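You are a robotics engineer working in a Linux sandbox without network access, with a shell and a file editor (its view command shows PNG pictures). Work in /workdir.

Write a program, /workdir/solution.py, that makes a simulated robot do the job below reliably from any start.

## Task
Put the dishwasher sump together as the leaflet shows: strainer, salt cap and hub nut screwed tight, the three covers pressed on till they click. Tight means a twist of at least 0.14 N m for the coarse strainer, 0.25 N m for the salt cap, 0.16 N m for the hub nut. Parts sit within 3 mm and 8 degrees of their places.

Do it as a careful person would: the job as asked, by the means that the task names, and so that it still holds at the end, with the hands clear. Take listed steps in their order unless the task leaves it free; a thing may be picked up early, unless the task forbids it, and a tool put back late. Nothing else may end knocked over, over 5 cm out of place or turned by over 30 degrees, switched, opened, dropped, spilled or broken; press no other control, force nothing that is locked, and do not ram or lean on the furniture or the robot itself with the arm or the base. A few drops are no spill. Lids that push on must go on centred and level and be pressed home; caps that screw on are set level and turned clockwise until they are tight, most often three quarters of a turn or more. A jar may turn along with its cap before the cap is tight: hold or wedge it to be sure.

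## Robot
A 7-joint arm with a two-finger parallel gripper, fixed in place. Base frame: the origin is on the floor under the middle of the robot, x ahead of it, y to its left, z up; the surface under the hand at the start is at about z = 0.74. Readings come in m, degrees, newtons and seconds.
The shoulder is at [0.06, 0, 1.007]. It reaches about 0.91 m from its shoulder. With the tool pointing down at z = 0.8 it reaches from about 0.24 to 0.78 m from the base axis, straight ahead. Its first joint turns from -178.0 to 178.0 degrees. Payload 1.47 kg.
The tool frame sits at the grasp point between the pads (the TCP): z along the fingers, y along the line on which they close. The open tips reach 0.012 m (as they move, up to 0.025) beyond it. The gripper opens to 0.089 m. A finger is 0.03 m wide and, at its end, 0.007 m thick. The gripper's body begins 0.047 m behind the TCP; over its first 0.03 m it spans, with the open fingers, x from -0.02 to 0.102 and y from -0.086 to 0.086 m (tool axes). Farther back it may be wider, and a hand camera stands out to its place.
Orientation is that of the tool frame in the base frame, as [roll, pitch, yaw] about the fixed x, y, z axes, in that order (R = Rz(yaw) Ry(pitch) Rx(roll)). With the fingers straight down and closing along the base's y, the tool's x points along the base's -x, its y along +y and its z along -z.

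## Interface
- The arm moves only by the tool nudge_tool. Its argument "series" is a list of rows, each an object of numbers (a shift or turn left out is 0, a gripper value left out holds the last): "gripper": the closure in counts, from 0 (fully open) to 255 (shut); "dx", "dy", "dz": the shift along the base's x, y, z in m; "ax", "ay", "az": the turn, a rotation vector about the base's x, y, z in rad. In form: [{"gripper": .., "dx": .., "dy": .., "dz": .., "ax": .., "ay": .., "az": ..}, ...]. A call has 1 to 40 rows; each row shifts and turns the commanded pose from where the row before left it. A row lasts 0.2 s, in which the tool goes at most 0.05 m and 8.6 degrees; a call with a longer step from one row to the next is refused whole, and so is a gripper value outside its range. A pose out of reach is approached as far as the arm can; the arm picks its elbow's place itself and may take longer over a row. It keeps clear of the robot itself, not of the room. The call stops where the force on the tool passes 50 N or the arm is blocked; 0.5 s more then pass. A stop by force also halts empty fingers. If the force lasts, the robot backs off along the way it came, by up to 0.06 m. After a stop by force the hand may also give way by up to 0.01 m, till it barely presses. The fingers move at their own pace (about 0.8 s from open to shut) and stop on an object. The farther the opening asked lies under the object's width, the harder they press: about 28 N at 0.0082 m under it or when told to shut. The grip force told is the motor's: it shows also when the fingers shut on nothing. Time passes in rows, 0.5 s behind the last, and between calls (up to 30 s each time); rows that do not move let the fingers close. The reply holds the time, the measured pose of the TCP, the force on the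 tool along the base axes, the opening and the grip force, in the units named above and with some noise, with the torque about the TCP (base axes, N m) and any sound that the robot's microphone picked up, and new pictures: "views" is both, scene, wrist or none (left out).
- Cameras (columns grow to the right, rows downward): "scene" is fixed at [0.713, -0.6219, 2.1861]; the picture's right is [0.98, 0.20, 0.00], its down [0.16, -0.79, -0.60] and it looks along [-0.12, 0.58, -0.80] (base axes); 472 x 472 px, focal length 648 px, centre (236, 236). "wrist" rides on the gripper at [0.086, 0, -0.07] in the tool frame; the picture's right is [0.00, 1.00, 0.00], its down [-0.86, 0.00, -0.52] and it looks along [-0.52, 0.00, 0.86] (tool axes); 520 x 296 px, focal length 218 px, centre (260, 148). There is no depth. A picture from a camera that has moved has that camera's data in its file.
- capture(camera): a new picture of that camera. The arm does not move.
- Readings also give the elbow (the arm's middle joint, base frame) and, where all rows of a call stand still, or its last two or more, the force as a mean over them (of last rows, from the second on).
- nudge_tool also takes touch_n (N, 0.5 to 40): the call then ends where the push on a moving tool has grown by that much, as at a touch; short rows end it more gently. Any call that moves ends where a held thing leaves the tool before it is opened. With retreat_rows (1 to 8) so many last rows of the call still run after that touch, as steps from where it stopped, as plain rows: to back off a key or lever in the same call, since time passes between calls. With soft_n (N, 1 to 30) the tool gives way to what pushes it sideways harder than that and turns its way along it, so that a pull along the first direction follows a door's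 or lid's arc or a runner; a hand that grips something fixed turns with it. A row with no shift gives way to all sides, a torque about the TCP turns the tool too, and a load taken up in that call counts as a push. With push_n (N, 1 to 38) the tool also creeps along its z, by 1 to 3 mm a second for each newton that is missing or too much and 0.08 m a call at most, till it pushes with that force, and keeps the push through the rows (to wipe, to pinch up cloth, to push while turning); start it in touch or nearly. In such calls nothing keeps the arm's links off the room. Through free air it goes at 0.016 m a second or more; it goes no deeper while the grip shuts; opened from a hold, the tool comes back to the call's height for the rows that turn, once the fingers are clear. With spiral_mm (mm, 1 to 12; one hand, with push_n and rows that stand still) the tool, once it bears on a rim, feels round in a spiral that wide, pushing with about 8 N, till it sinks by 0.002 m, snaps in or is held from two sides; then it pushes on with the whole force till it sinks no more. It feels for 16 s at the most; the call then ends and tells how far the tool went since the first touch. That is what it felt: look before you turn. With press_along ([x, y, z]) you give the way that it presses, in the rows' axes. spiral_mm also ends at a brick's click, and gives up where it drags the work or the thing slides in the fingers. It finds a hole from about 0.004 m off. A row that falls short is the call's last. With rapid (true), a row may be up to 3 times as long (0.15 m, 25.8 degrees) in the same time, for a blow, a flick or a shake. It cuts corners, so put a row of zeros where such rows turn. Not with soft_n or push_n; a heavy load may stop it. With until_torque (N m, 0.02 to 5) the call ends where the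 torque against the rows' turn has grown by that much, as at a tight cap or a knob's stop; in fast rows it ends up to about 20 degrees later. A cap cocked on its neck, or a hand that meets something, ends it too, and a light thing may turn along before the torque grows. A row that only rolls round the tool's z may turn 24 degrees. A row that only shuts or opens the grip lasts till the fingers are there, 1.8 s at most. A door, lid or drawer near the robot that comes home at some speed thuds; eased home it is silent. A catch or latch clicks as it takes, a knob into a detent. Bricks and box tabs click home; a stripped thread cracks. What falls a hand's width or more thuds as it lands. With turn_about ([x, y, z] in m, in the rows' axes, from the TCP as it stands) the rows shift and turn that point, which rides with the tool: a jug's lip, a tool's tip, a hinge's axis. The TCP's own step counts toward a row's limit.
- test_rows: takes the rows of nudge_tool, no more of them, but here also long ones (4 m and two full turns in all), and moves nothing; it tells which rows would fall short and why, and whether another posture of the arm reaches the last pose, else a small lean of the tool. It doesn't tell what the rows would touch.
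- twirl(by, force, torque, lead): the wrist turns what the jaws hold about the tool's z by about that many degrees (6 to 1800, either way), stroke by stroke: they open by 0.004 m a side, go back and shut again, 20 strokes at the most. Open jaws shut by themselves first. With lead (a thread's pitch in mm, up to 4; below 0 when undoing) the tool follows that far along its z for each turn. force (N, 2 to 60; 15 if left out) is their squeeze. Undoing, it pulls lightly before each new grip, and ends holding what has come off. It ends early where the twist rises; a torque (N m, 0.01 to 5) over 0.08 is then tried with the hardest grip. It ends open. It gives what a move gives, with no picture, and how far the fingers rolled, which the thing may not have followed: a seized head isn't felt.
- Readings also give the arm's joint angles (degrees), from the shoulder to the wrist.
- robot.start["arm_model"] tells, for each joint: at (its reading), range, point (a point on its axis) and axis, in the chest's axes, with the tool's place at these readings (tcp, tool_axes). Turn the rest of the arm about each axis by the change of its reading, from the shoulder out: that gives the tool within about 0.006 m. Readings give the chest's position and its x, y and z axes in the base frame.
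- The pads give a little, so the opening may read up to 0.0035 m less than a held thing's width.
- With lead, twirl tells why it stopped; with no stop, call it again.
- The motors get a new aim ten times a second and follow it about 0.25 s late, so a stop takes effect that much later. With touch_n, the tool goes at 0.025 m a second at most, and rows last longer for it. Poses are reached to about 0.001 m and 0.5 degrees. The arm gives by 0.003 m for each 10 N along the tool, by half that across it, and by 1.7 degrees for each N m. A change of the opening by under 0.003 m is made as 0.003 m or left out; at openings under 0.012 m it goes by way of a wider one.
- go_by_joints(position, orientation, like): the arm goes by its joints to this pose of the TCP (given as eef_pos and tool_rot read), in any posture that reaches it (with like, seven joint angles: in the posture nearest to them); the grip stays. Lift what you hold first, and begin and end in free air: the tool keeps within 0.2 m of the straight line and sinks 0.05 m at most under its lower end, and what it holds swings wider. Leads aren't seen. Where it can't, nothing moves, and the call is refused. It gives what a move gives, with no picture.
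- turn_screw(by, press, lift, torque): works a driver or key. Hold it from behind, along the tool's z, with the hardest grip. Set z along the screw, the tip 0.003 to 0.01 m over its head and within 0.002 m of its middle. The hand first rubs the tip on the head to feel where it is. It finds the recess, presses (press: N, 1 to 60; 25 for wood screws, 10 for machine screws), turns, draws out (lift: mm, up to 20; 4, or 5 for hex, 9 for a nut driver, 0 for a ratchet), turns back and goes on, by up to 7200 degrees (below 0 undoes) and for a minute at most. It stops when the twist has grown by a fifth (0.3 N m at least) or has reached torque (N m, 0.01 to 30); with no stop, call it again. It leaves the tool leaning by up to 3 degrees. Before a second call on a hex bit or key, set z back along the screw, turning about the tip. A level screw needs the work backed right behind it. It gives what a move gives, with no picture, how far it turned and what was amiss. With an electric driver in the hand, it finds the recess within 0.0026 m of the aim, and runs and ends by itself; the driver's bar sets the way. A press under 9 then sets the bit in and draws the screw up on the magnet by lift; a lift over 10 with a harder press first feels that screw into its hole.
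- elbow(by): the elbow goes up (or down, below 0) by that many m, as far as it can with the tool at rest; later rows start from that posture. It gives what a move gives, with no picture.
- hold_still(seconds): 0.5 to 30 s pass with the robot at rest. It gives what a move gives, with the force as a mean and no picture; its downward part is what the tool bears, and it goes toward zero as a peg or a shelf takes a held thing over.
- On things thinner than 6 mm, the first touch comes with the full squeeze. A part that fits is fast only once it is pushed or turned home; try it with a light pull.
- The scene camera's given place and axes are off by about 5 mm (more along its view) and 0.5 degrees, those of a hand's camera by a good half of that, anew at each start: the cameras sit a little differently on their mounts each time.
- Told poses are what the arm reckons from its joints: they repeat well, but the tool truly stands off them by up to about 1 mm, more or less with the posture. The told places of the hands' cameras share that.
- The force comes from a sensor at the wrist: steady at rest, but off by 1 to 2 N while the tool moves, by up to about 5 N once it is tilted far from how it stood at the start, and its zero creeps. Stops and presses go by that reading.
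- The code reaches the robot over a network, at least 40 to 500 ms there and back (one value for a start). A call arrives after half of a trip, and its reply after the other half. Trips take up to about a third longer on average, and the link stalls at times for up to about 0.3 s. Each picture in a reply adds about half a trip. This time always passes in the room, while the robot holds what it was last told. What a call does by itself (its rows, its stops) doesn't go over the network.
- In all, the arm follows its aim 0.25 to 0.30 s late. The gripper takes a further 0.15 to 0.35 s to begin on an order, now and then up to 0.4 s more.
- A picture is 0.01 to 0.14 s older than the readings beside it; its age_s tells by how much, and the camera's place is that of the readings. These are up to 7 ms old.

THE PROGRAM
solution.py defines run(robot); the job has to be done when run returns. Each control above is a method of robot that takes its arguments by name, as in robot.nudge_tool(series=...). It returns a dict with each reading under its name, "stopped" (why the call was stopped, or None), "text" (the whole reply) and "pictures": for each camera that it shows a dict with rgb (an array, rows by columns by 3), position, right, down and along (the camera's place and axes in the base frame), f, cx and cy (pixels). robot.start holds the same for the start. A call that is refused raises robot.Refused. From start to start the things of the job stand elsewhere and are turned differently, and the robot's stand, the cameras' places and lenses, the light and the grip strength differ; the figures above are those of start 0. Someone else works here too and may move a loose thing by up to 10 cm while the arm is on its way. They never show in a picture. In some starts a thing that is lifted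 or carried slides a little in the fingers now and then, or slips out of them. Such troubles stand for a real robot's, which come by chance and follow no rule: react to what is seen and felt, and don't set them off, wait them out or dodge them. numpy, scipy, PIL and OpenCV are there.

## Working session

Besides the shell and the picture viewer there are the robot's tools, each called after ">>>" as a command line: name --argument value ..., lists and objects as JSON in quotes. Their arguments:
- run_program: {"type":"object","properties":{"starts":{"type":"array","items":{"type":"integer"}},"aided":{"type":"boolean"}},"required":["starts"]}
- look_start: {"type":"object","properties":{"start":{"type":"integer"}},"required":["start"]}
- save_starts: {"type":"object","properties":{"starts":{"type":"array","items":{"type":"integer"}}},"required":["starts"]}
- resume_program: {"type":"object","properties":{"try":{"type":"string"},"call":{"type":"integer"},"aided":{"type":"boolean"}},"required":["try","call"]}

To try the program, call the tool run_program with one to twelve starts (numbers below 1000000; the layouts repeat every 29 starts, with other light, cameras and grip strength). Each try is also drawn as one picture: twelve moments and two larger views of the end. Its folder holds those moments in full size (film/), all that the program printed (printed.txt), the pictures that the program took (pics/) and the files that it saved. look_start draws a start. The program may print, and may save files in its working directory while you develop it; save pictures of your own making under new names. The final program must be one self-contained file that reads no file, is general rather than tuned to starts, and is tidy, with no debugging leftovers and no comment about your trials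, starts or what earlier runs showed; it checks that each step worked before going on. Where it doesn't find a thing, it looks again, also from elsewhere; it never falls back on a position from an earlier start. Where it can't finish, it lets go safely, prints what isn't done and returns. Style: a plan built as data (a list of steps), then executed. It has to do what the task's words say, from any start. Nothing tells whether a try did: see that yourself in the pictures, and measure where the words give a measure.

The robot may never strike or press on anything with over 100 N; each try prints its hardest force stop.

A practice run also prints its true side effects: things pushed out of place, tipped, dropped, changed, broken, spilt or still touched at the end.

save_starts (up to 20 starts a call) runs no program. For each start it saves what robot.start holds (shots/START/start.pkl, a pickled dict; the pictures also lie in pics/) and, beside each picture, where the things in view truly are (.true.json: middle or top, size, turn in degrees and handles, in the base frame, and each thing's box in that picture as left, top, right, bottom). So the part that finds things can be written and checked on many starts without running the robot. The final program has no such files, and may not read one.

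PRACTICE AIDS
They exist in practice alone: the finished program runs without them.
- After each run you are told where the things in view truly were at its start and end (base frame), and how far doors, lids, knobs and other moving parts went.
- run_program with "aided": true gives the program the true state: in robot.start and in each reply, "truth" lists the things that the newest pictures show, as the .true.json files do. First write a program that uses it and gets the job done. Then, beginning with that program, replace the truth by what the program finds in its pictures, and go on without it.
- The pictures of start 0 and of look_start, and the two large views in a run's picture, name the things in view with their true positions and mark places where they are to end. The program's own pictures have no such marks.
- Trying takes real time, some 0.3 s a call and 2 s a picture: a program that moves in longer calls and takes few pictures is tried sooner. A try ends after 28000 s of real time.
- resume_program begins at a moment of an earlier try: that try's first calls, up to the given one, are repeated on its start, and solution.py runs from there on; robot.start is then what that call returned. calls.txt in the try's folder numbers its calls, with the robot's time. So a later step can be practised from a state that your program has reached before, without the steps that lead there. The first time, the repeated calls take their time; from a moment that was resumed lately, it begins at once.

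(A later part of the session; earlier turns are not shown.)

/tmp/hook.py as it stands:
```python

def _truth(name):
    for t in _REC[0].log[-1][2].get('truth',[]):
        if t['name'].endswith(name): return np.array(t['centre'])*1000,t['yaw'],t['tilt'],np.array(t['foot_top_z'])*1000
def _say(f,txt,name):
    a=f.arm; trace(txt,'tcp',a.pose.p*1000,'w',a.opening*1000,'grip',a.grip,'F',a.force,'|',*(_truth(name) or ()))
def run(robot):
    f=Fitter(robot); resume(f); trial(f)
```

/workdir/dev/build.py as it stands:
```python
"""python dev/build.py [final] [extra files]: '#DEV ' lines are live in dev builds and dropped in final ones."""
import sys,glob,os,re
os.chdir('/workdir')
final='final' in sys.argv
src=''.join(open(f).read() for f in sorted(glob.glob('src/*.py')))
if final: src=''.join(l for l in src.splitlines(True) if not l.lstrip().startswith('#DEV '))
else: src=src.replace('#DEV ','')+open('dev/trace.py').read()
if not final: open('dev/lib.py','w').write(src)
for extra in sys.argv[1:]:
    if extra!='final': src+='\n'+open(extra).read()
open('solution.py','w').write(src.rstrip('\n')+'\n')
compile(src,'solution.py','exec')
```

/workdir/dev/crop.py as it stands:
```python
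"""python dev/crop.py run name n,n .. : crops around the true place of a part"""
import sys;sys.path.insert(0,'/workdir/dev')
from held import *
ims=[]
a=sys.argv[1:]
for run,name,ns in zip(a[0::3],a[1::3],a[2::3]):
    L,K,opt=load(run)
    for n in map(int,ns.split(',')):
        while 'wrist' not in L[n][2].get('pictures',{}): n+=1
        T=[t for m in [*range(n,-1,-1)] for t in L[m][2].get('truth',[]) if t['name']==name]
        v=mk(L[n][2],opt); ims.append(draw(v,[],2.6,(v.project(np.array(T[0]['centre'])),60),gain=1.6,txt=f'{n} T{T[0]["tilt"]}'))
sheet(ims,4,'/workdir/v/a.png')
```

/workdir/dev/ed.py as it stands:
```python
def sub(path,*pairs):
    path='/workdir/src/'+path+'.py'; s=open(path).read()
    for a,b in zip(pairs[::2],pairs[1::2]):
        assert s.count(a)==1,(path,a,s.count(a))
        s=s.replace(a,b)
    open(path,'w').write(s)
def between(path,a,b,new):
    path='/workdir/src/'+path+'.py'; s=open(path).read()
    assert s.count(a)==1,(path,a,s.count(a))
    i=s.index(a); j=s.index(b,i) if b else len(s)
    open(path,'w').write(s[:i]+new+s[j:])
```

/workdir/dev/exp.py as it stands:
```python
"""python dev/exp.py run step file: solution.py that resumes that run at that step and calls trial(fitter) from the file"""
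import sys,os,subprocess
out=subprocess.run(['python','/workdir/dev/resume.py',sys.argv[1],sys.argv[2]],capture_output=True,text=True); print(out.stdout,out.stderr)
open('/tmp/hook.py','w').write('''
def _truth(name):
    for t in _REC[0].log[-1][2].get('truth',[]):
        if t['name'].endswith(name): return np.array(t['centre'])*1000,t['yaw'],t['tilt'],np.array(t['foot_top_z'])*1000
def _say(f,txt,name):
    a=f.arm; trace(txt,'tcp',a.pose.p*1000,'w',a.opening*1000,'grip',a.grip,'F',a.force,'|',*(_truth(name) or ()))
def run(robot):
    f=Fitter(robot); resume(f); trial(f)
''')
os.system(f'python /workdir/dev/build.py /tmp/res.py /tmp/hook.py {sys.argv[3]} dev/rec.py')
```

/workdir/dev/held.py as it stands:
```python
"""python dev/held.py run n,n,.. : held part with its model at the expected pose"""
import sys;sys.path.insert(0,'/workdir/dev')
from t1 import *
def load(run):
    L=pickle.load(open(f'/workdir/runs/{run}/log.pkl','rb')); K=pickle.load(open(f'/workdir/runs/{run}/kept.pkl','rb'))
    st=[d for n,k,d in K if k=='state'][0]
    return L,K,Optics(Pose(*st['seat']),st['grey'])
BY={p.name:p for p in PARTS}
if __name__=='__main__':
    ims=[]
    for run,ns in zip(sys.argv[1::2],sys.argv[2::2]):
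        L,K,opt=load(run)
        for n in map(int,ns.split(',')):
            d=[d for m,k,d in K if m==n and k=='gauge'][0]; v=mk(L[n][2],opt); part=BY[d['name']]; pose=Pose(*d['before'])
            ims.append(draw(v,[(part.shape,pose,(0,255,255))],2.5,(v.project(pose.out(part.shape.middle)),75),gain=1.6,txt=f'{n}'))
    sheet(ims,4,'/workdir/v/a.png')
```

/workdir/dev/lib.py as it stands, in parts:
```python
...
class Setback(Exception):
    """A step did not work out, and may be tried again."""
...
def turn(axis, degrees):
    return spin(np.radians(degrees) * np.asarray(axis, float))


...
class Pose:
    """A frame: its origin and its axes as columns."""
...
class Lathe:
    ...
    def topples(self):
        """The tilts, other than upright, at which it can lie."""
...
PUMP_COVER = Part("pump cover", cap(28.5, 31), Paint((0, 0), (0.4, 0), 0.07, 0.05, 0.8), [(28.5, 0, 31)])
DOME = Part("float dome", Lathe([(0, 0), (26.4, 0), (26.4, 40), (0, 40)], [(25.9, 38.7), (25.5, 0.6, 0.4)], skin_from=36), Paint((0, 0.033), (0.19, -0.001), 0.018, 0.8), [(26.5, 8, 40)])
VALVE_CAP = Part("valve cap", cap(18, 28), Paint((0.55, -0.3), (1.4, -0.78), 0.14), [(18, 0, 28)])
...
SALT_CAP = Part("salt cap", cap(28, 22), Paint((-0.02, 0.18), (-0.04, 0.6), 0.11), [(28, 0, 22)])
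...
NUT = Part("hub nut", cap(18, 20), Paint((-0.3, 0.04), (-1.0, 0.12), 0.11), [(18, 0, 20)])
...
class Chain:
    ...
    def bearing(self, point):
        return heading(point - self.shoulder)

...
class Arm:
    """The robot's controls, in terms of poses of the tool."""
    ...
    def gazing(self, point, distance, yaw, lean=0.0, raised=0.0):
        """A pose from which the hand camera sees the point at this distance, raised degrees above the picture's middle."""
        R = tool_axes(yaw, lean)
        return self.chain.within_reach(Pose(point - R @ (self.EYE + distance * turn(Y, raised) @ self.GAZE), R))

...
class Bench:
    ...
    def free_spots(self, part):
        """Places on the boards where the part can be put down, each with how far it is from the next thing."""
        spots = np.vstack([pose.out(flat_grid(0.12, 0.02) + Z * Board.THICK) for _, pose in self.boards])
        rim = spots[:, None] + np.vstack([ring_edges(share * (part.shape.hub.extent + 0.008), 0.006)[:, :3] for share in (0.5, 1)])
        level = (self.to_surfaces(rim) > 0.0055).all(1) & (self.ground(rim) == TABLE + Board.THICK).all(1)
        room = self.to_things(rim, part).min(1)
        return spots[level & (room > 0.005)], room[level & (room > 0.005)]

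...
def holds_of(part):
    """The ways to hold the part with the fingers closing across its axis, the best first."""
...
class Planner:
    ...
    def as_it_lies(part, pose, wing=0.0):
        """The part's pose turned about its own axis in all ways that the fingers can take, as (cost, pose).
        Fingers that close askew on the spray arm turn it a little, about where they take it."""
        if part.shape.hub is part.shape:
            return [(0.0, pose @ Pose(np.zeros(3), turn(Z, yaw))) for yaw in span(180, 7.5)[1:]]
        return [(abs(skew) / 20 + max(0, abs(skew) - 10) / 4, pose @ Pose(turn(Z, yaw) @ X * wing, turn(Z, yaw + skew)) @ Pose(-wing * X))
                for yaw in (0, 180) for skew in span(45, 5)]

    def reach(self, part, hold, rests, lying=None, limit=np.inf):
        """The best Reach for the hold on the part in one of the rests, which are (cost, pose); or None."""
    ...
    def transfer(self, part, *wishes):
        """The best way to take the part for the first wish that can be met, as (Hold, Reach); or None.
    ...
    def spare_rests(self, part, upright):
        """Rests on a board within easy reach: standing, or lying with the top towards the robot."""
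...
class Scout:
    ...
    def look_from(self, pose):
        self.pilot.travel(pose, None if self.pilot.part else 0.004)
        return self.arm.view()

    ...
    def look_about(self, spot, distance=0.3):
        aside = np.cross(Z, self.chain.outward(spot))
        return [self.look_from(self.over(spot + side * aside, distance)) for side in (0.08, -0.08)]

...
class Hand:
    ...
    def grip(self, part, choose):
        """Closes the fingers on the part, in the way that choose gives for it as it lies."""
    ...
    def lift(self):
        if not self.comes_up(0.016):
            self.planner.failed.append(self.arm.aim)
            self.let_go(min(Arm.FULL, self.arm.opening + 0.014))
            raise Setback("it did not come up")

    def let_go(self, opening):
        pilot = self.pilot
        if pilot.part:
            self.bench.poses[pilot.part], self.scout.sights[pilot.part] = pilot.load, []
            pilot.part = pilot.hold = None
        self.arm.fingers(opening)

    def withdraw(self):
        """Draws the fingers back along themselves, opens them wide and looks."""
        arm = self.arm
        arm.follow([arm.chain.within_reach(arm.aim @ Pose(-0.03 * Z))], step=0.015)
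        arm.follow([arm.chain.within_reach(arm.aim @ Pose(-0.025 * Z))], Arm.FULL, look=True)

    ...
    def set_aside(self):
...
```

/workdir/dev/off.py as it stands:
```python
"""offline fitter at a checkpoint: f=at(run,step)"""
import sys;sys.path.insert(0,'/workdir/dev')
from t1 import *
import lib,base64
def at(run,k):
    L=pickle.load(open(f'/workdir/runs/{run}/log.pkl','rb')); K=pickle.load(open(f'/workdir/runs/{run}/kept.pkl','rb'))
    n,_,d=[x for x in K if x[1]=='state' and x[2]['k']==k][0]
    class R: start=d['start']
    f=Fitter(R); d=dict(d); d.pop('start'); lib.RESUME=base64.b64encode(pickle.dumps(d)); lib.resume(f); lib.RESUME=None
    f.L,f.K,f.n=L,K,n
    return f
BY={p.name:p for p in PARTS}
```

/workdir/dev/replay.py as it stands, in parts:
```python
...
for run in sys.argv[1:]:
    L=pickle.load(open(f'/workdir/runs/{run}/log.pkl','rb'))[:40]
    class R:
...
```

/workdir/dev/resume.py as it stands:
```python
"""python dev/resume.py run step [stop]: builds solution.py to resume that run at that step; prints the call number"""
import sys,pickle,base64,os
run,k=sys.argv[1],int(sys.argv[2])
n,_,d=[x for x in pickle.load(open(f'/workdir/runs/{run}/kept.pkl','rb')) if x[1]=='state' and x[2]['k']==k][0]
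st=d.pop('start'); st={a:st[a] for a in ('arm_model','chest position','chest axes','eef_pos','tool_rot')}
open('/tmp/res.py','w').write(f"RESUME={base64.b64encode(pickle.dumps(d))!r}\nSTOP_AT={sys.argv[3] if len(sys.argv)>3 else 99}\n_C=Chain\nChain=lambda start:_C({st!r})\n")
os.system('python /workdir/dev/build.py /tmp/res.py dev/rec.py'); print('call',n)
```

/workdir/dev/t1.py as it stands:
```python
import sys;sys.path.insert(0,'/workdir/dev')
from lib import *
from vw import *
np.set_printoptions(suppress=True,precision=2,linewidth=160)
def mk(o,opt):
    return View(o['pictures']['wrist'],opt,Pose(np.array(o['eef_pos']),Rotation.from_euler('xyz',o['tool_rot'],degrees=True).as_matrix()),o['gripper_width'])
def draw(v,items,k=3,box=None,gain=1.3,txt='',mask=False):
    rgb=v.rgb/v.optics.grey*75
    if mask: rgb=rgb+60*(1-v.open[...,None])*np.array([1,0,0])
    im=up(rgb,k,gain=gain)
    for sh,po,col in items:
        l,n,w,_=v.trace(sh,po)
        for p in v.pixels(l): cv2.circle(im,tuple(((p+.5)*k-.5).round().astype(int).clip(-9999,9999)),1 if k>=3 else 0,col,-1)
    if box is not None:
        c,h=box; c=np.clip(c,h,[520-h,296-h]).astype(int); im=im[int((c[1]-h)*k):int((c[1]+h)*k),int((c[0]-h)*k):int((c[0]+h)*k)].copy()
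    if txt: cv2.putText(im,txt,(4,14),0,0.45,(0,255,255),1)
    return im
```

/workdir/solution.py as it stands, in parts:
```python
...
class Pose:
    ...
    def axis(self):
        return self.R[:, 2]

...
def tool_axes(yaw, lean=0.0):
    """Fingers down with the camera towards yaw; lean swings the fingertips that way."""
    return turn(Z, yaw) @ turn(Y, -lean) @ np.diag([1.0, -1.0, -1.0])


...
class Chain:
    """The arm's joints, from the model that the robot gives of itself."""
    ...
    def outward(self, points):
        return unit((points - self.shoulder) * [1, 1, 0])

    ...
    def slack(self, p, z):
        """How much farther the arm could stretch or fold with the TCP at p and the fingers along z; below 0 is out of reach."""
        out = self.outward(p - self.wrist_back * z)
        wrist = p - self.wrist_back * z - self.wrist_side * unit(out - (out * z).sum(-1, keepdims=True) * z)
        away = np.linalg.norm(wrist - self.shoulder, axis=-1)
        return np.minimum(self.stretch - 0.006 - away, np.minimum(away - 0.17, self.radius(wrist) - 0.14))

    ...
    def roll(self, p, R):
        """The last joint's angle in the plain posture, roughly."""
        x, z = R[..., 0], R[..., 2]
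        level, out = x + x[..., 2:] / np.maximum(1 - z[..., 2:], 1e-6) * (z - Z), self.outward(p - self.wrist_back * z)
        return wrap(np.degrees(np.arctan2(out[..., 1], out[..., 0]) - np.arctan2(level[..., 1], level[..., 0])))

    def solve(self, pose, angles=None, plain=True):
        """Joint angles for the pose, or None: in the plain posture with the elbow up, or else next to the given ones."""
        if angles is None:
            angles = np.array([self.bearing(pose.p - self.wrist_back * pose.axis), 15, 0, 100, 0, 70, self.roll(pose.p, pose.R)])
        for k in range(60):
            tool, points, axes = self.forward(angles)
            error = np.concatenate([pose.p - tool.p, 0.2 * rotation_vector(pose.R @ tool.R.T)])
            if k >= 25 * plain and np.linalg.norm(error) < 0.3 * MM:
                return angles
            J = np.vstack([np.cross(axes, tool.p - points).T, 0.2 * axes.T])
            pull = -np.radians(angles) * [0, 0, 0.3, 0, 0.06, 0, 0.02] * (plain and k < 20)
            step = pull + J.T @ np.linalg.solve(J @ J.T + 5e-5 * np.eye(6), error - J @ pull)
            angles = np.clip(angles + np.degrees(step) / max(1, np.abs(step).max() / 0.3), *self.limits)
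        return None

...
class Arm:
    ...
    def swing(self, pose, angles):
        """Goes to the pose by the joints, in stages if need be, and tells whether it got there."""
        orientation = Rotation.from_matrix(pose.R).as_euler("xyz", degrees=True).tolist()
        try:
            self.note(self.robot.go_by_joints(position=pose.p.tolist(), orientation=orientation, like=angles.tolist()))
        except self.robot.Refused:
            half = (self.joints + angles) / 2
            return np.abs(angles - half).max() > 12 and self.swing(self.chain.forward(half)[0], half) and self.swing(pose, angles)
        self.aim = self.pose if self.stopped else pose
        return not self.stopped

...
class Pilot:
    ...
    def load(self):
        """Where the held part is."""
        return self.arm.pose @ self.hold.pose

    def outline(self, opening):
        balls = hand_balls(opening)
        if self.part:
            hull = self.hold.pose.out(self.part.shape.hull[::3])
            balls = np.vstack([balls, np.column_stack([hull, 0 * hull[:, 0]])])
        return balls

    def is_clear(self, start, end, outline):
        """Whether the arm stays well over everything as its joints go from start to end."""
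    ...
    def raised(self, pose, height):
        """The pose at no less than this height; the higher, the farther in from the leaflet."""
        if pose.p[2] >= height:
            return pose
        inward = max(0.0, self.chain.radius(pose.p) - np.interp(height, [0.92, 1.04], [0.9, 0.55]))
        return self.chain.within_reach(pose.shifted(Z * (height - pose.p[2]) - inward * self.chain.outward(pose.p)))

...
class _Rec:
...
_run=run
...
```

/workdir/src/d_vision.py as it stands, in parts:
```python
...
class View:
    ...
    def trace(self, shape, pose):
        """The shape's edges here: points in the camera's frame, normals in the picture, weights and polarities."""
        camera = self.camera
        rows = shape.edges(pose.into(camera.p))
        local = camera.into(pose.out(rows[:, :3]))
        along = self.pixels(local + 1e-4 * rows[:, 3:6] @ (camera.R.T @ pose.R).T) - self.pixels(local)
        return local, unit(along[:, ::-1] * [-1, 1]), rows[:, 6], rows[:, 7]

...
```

```bash
cd /workdir; cat > /tmp/flip.py <<'E'
def trial(f):
    b,h,pl=f.bench,f.hand,f.planner
    for part in (VALVE_CAP,PUMP_COVER,DOME,SALT_CAP,NUT):
        b.poses[part]=b.poses[part]@Pose(Z*part.shape.height,turn(X,180)); f.scout.doubted.add(part); f.scout.sights[part]=[]
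        try:
            for stage in range(3):
                def choose():
                    w=pl.transfer(part,(pl.spare_rests(part,True),np.inf,bool),(pl.spare_rests(part,False),np.inf,bool))
                    if w is None: raise Setback('no way')
                    return w
                h.grip(part,choose); h.lift(); h.set_aside(); _say(f,'PUT '+part.name,part.name); trace('believed',b.poses[part].out(part.shape.middle)*1000,b.poses[part].tilt)
                f.scout.look_about(b.poses[part].p,0.2); _say(f,'LATER '+part.name,part.name)
                if b.poses[part].tilt<20: break
            p=b.poses[part].out(part.shape.middle)
            f.look=f.scout.look_from(f.arm.gazing(p,0.16,f.arm.chain.bearing(p),0)); trace('FINAL',part.name)
        except Setback as e:
            trace('SETBACK',part.name,e); h.let_go(Arm.FULL); h.withdraw()
E
python dev/exp.py 042_start107 3 /tmp/flip.py
```

```text
call 72
 
```

>>> resume_program --try "042_start107" --call 72 --aided true

```text
start 107: the program ran to its end; ended at 524 s after 111 calls; force stops 0; side effects: none; picture: runs/043_start107/film.png
truly, at the start (base frame, m): dishwasher sump middle [0.506, 0.353, 0.811], turned -44.0 degrees; valve ball middle [0.313, 0.581, 0.762], turned 105.0 degrees; pump impeller middle [0.457, 0.579, 0.758], turned 146.0 degrees; mesh filter middle [0.305, 0.492, 0.771], turned 0.0 degrees; flood float middle [0.351, 0.271, 0.751], turned -40.0 degrees; salt cap seal middle [0.6, 0.11, 0.763], turned -42.0 degrees; bearing ring middle [0.661, 0.054, 0.763], turned -42.0 degrees; spray arm middle [0.834, 0.106, 0.761], turned 39.0 degrees; thrust washer middle [0.725, 0.125, 0.762], turned -42.0 degrees; valve cap middle [0.21, 0.612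, 0.766], turned -48.0 degrees; pump cover middle [0.26, 0.556, 0.767], turned -48.0 degrees; coarse strainer middle [0.124, 0.462, 0.768], turned -158.0 degrees; float dome middle [0.096, 0.578, 0.769], turned 125.0 degrees; salt cap middle [0.663, 0.18, 0.763], turned -42.0 degrees; hub nut middle [0.87, 0.029, 0.75], turned -128.0 degrees
truly, at the end (base frame, m): dishwasher sump middle [0.505, 0.352, 0.811], turned -45.0 degrees; mesh filter middle [0.305, 0.492, 0.771], turned 0.0 degrees; salt cap seal middle [0.6, 0.11, 0.763], turned -42.0 degrees; spray arm middle [0.834, 0.106, 0.761], turned 39.0 degrees; valve cap middle [0.214, 0.453, 0.77], turned 4.0 degrees; pump cover middle [0.26, 0.556, 0.767], turned -48.0 degrees; coarse strainer middle [0.124, 0.462, 0.768], turned -158.0 degrees; float dome middle [0.361, 0.562, 0.772], turned -30.0 degrees; hub nut middle [0.191, 0.514, 0.762], turned 125.0 degrees; sump parts board middle [0.263, 0.553, 0.748], turned -48.0 degrees; dishtowel middle [0.404, 0.766, 0.768], its own corners [[0.359, 0.749, 0.741], [0.338, 0.814, 0.766], [0.327, 0.779, 0.768], [0.516, 0.71, 0.754]], 16% lying open
```

```bash
cd /workdir; grep -v "travel\|gauge\|lifted\|board\|TOUCH\|gripped" runs/043_start107/log.txt | cut -c1-210 | sed 's/tcp.*|/|/' | head -70
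```

```text
[0] plan valve cap lean 52.50 [ 7.1  0.  11.7] 0.87 50.00
[2] close look valve cap 0.88 [ 0.2  0.3 -1. ] 173.62 180.00
[10]     nudge_tool {'touch_n': 4} -> [216.1 469.5 782.3] F [0.8, 0.3, 0.7] Tz -0.06 w 36.00 27.60 [] row 17: the force on the tool changed by as much as was ask
[13] PUT valve cap | [214. 453. 770.] 4.00 90 [748. 792.]
[13] believed [217.  454.7 768.4] 90.08
[19] LATER valve cap | [214. 453. 770.] 4.00 90 [748. 792.]
[19] plan valve cap lean 60.36 [ 3.   0.  33.9] 1.69 50.00
[19] SETBACK valve cap there is no free way
[22] SETBACK pump cover no way
[25] plan float dome lean 50.12 [19.2 -0.   9.9] 0.62 67.00
[27] close look float dome 0.69 [-0.9 -0.6 -0.8] 157.40 155.11
[35]     nudge_tool {'touch_n': 4} -> [367.4 562.3 794.4] F [-0.2, 0.2, 0.7] Tz 0.02 w 52.40 27.40 [] row 16: the force on the tool changed by as much as was ask
[38] PUT float dome | [366. 560. 779.] -74.00 90 [749. 808.]
[38] believed [364.  561.3 779.9] 89.96
[43] LATER float dome | [366. 560. 779.] -74.00 90 [749. 808.]
[43] plan float dome lean 45.43 [21.  -0.  33.1] 0.20 67.00
[46] close look float dome 0.59 [ 2.1 -2.6 -4.4] 87.95 89.96
[54]     nudge_tool {'touch_n': 4} -> [356.1 565.6 791.7] F [0.5, 0.4, 0.4] Tz -0.09 w 52.80 27.60 [] row 16: the force on the tool changed by as much as was ask
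[57] PUT float dome | [361. 562. 772.] -30.00 180 [752. 792.]
[57] believed [363.6 561.3 773.2] 0.04
[63] LATER float dome | [361. 562. 772.] -30.00 180 [752. 792.]
[66] FINAL float dome
[66] SETBACK salt cap no way
[69] plan hub nut lean 52.50 [-0.1  0.  15.7] 0.81 50.00
[71] close look hub nut 0.92 [ 0.7  0.9 -0.9] 175.96 180.00
[79]     nudge_tool {'touch_n': 4} -> [180.9 530.5 781.1] F [0.9, 0.4, 0.3] Tz -0.09 w 35.20 27.70 [] row 17: the force on the tool changed by as much as was ask
[82] PUT hub nut | [192. 513. 770.] 30.00 90 [748. 791.]
[82] believed [191.5 512.7 768.9] 90.23
[88] LATER hub nut | [192. 513. 770.] 30.00 90 [748. 791.]
[88] plan hub nut lean 45.23 [11.1 -0.  30.3] 0.98 50.00
[91] close look hub nut 0.79 [-0.   0.5 -0.1] 88.89 90.23
[99]     nudge_tool {'touch_n': 4} -> [181.3 522.8 782.2] F [0.4, 0.6, 0.5] Tz -0.09 w 35.20 27.80 [] row 16: the force on the tool changed by as much as was ask
[102] PUT hub nut | [191. 514. 762.] 125.00 180 [752. 772.]
[102] believed [191.6 512.4 763.6] 0.18
[108] LATER hub nut | [191. 514. 762.] 125.00 180 [752. 772.]
[111] FINAL hub nut
[111] wall 307.28 cpu 119.10 MB 153.45 pics 36
```

```bash
cd /workdir; sed -i "s/^    L,K,opt=load(run)$/    L=pickle.load(open(f'\/workdir\/runs\/{run}\/log.pkl','rb')); opt=Optics()/" dev/crop.py; python dev/crop.py 043_start107 "float dome" 27,46,60,66 043_start107 "hub nut" 91,102,105,111; python - <<'E'
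import sys;sys.path.insert(0,'/workdir/dev')
from off import *
f=at('042_start107',3); b,pl=f.bench,f.planner
for part in (VALVE_CAP,PUMP_COVER,DOME,SALT_CAP,NUT):
    print(part.name,part.shape.topples(),len(b.free_spots(part)[0]),len(pl.spare_rests(part,False)),len(pl.spare_rests(part,True)), sorted({round(h.pitch) for h in holds_of(part)})[::4])
E
```

```text
valve cap [90.0] 66 90 216 [0, 30, 60, 90, 120, 150, 180]
pump cover [90.0] 39 90 216 [0, 30, 60, 90, 120, 150, 180]
float dome [90.0] 21 90 216 [0, 30, 60, 90, 120, 150, 180]
salt cap [90.0] 63 90 216 [0, 30, 60, 90, 120, 150, 180]
hub nut [90.0] 66 90 216 [0, 30, 60, 90, 120, 150, 180]
```

View /workdir/v/a.png

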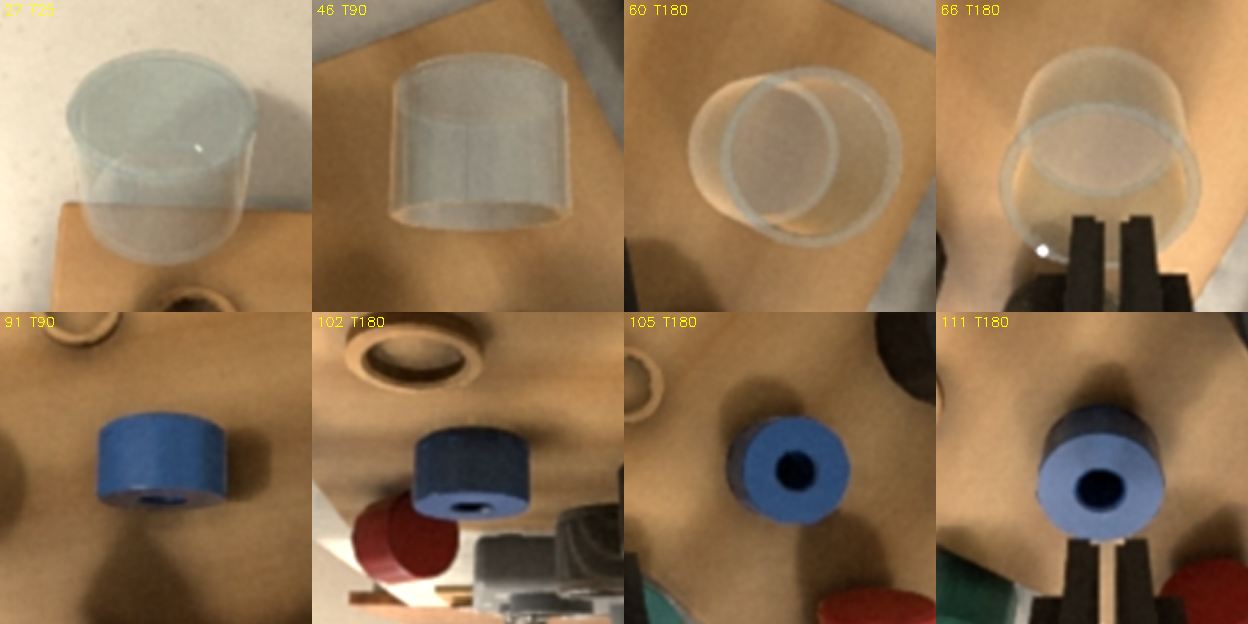

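```bash
cd /workdir; cat > /tmp/dbg.py <<'E'
import sys;sys.path.insert(0,'/workdir/dev')
from off import *
import time
f=at('042_start107',3); b,pl=f.bench,f.planner
for part in (PUMP_COVER,SALT_CAP):
    old=b.poses[part]; b.poses[part]=pose=old@Pose(Z*part.shape.height,turn(X,180))
    lies=pl.as_it_lies(part,pose); rests=pl.spare_rests(part,False); T={};G={}
    for h in holds_of(part):
        p=round(h.pitch)
        if 105<p<165 and len(T.setdefault(p,[]))<60:
            T[p].append(pl.reach(part,h,lies,pose) is not None); G.setdefault(p,[]).append(pl.reach(part,h,rests) is not None)
    for p in sorted(T): print(part.name,p,len(T[p]),sum(T[p]),sum(G[p]),sum(np.logical_and(T[p],G[p])))
    b.poses[part]=old
E
python /tmp/dbg.py
```

```text
pump cover 112 60 0 60 0
pump cover 120 60 18 60 18
pump cover 128 60 18 42 18
pump cover 135 60 27 14 3
pump cover 142 60 36 0 0
pump cover 150 60 42 0 0
pump cover 158 60 48 0 0
salt cap 112 60 0 60 0
salt cap 120 60 1 60 1
salt cap 128 60 8 29 8
salt cap 135 60 6 28 6
salt cap 142 60 16 0 0
salt cap 150 60 20 0 0
salt cap 158 60 24 0 0
```

```bash
cd /workdir; cat > dev/rp.py <<'E'
"""replay(run,n): runs that try's own solution on its logged replies up to (not into) call n+1; gives (module, fitter, frames)"""
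import pickle,sys,types,os,numpy as np
np.set_printoptions(suppress=True,precision=2,linewidth=160)
class Halt(BaseException): pass
def replay(run,n):
    L=pickle.load(open(f'/workdir/runs/{run}/log.pkl','rb'))
    m=types.ModuleType('sol'); sys.modules['sol']=m; exec(compile(open(f'/workdir/runs/{run}/solution.py').read(),'sol','exec'),m.__dict__)
    class R:
        start=L[0][2]; k=0
        class Refused(Exception): pass
        def __getattr__(s,name):
            def g(**kw):
                if s.k>=n: raise Halt
                if L[s.k+1][0]!=name:
                    if name=='go_by_joints': raise s.Refused
                    raise RuntimeError((s.k,name,L[s.k+1][0]))
                s.k+=1; return L[s.k][2]
            return g
    os.chdir('/tmp')
    try: m._run(m._Rec(R()))
    except Halt:
        tb=sys.exc_info()[2]; F={}
        while tb: F[tb.tb_frame.f_code.co_name]=tb.tb_frame.f_locals; tb=tb.tb_next
        return m,next(v for d in F.values() for v in d.values() if isinstance(v,m.Fitter)),F
E
cat > /tmp/dbg.py <<'E'
import sys;sys.path.insert(0,'/workdir/dev')
from rp import *
m,f,F=replay('043_start107',19)
pl,p,ch,arm=f.planner,f.pilot,f.arm.chain,f.arm; part=m.VALVE_CAP; Z=m.Z
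hold,reach=pl.transfer(part,(pl.spare_rests(part,True),np.inf,bool))
print(reach.tool.p,reach.tool.axis,reach.angles,arm.joints)
goal=reach.tool@m.Pose(Z*-0.045); angles=ch.solve(goal,reach.angles,plain=False); print(angles)
for h in np.arange(.85,1.15,.03):
    s,e=p.raised(arm.aim,h),p.raised(goal,h); a,b=ch.solve(s,arm.joints,plain=False),ch.solve(e,angles)
    print(round(h,2),e.p,a is not None,b, a is not None and b is not None and p.is_clear(a,b,p.outline(arm.opening)))
print(ch.limits)
E
python /tmp/dbg.py
```

```text
[0.22 0.44 0.78] [ 0.02  0.87 -0.49] [ 134.46   36.84  -65.22  152.76  150.     64.15 -150.  ] [ 61.1  -2.2   0.9 154.1  -1.7  -2.7   1.5]
[ 145.28   33.13  -78.89  160.44  144.97   64.91 -150.  ]
0.85 [0.22 0.4  0.85] True None False
0.88 [0.22 0.4  0.88] True [ 165.41   87.53  -89.79  167.81  150.     89.83 -101.45] False
0.91 [0.22 0.4  0.91] True [164.87 100.34 -93.19 168.92 150.    97.6  -90.63] False
0.94 [0.22 0.4  0.94] True [161.5  107.96 -99.27 168.92 147.63 104.22 -84.25] False
0.97 [0.22 0.4  0.97] True [ 159.23  102.04 -109.6   166.82  136.21  103.55  -87.66] False
1.0 [0.22 0.4  1.  ] True [ 158.98   94.75 -118.19  163.87  125.65  100.54  -90.66] False
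1.03 [0.22 0.4  1.03] True [ 159.62   88.62 -124.96  160.57  117.32   97.45  -91.82] False
1.06 [0.22 0.4  1.06] True [ 160.39   83.78 -130.42  157.03  110.75   95.09  -91.57] False
1.09 [0.22 0.4  1.09] True [ 161.07   79.77 -134.92  153.25  105.4    93.44  -90.49] False
1.12 [0.22 0.4  1.12] True [ 161.57   76.25 -138.68  149.24  100.95   92.38  -88.89] False
[[-170. -111. -150.    2. -150.  -87. -150.]
 [ 170.  113.  150.  176.  150.  170.  150.]]
```

```bash
cd /workdir; python - <<'E'
import sys,re; sys.path.insert(0,'dev')
from ed import *
sub('e_arm','''        if angles is None:
            angles = np.array([self.bearing(pose.p - self.wrist_back * pose.axis), 15, 0, 100, 0, 70, self.roll(pose.p, pose.R)])
        for k in range(60):''','''        in_plane = 6 * (angles is None)
        if angles is None:
            angles = np.array([self.bearing(pose.p - self.wrist_back * pose.axis), 15, 0, 100, 0, 70, self.roll(pose.p, pose.R)])
        for k in range(60):''',
'''0.2 * axes.T])
''','''0.2 * axes.T]) * ([0, 1, 0, 1, 0, 1, 0] if k < in_plane else 1)
''')
E
python dev/build.py dev/rec.py; cat > /tmp/ik.py <<'E'
import sys;sys.path.insert(0,'/workdir/dev')
from off import *
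import types
old=types.ModuleType('old'); sys.modules['old']=old; exec(open('/workdir/runs/042_start107/solution.py').read(),old.__dict__)
f=at('042_start107',3); new=f.arm.chain; oc=old.Chain(f.L[0][2]); rng=np.random.default_rng(1); S=[]
while len(S)<600:
    r,b=rng.uniform(.3,.88),rng.uniform(-10,90); p=new.shoulder*[1,1,0]+turn(Z,b)@[r,0,rng.uniform(.78,.9)]
    R=turn(Z,b+rng.uniform(-180,180))@turn(Y,-rng.uniform(0,69))@tool_axes(rng.uniform(-180,180))
    if new.slack(p,R[:,2])>0 and abs(new.roll(p,R))<145: S.append((Pose(p,R),r))
def cls(a): return 'none' if a is None else 'odd' if abs(a[2])>45 or abs(a[4])>135 else 'ok'
import collections; C=collections.Counter(); ex=[]
for P,r in S:
    a,b=oc.solve(old.Pose(P.p,P.R)),new.solve(P); C[cls(a),cls(b)]+=1
    if cls(b)!='ok': ex.append((cls(a),round(r,2),round(180-P.tilt),round(float(P.axis@new.outward(P.p)),2),round(float(new.roll(P.p,P.R))),b if b is None else b.round()))
print(C)
for e in ex[:14]: print(*e)
E
python /tmp/ik.py
```

```text
Counter({('ok', 'ok'): 540, ('none', 'none'): 18, ('ok', 'odd'): 18, ('none', 'ok'): 11, ('odd', 'ok'): 4, ('odd', 'odd'): 3, ('none', 'odd'): 3, ('ok', 'none'): 2, ('odd', 'none'): 1})
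none 0.42 44 0.44 117 None
ok 0.37 55 0.62 33 [-48. -54.  81. 167. -49.  -4.  80.]
none 0.39 26 0.3 -125 None
ok 0.38 41 0.61 39 [-29. -29.  75. 173.  -4. -18.  47.]
ok 0.54 50 0.6 78 [-18.  51.  66. 139.  -6.  -8.  69.]
none 0.49 51 0.32 135 None
odd 0.66 60 0.6 134 [ 99.  78. -64. 108.  17.   7. 143.]
none 0.46 69 0.65 -112 None
none 0.74 68 0.39 124 None
none 0.42 40 0.46 -131 None
none 0.32 46 0.35 -125 None
ok 0.38 36 0.53 -105 [ -8. -26.  52. 168. -40.  -5. -74.]
none 0.37 39 -0.16 -139 None
none 0.42 65 0.4 104 None
```

```bash
cd /workdir && wc -l src/*.py && ls dev runs | head -100
```

```text
   118 src/a_head.py
   221 src/b_shapes.py
    63 src/c_parts.py
   215 src/d_vision.py
   176 src/e_arm.py
    70 src/f_bench.py
   191 src/g_world.py
   192 src/h_grips.py
    59 src/i_pilot.py
   175 src/j_scout.py
   459 src/k_job.py
  1939 total
dev:
ba.py
base0.py
build.py
cal14.npy
caps.py
closelooks.py
col.py
col2.py
col3.py
collect.py
crop.py
data.py
ed.py
exp.py
falsepos.py
furn.pkl
gauge2.py
gauges.py
held.py
hooks.py
labels.pkl
lg.sh
lib.py
meas.py
off.py
pics.py
prep.py
prof.py
rec.py
replay.py
resume.py
rings.py
rp.py
s1.py
s2.py
s3.py
slides.py
slipon.py
sm.py
sumpv.py
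t1.py
t_far.py
t_furn.py
t_ik.py
t_loc.py
t_plan.py
t_sump.py
trace.py
truths.py
vw.py

runs:
003_start2
004_start2
005_start14
006_start16
007_start12
007_start18
008_start10
008_start2
008_start30
008_start34
008_start36
008_start37
008_start41
008_start42
008_start47
008_start49
008_start54
008_start57
009_start2
009_start26
010_start2
011_start2
012_start14
012_start26
013_start26
014_start2
014_start26
015_start2
016_start2
017_start2
018_start2
019_start2
020_start2
021_start2
022_start2
022_start26
022_start48
022_start52
023_start2
024_start2
025_start2
026_start2
027_start30
027_start36
027_start37
027_start41
027_start46
```

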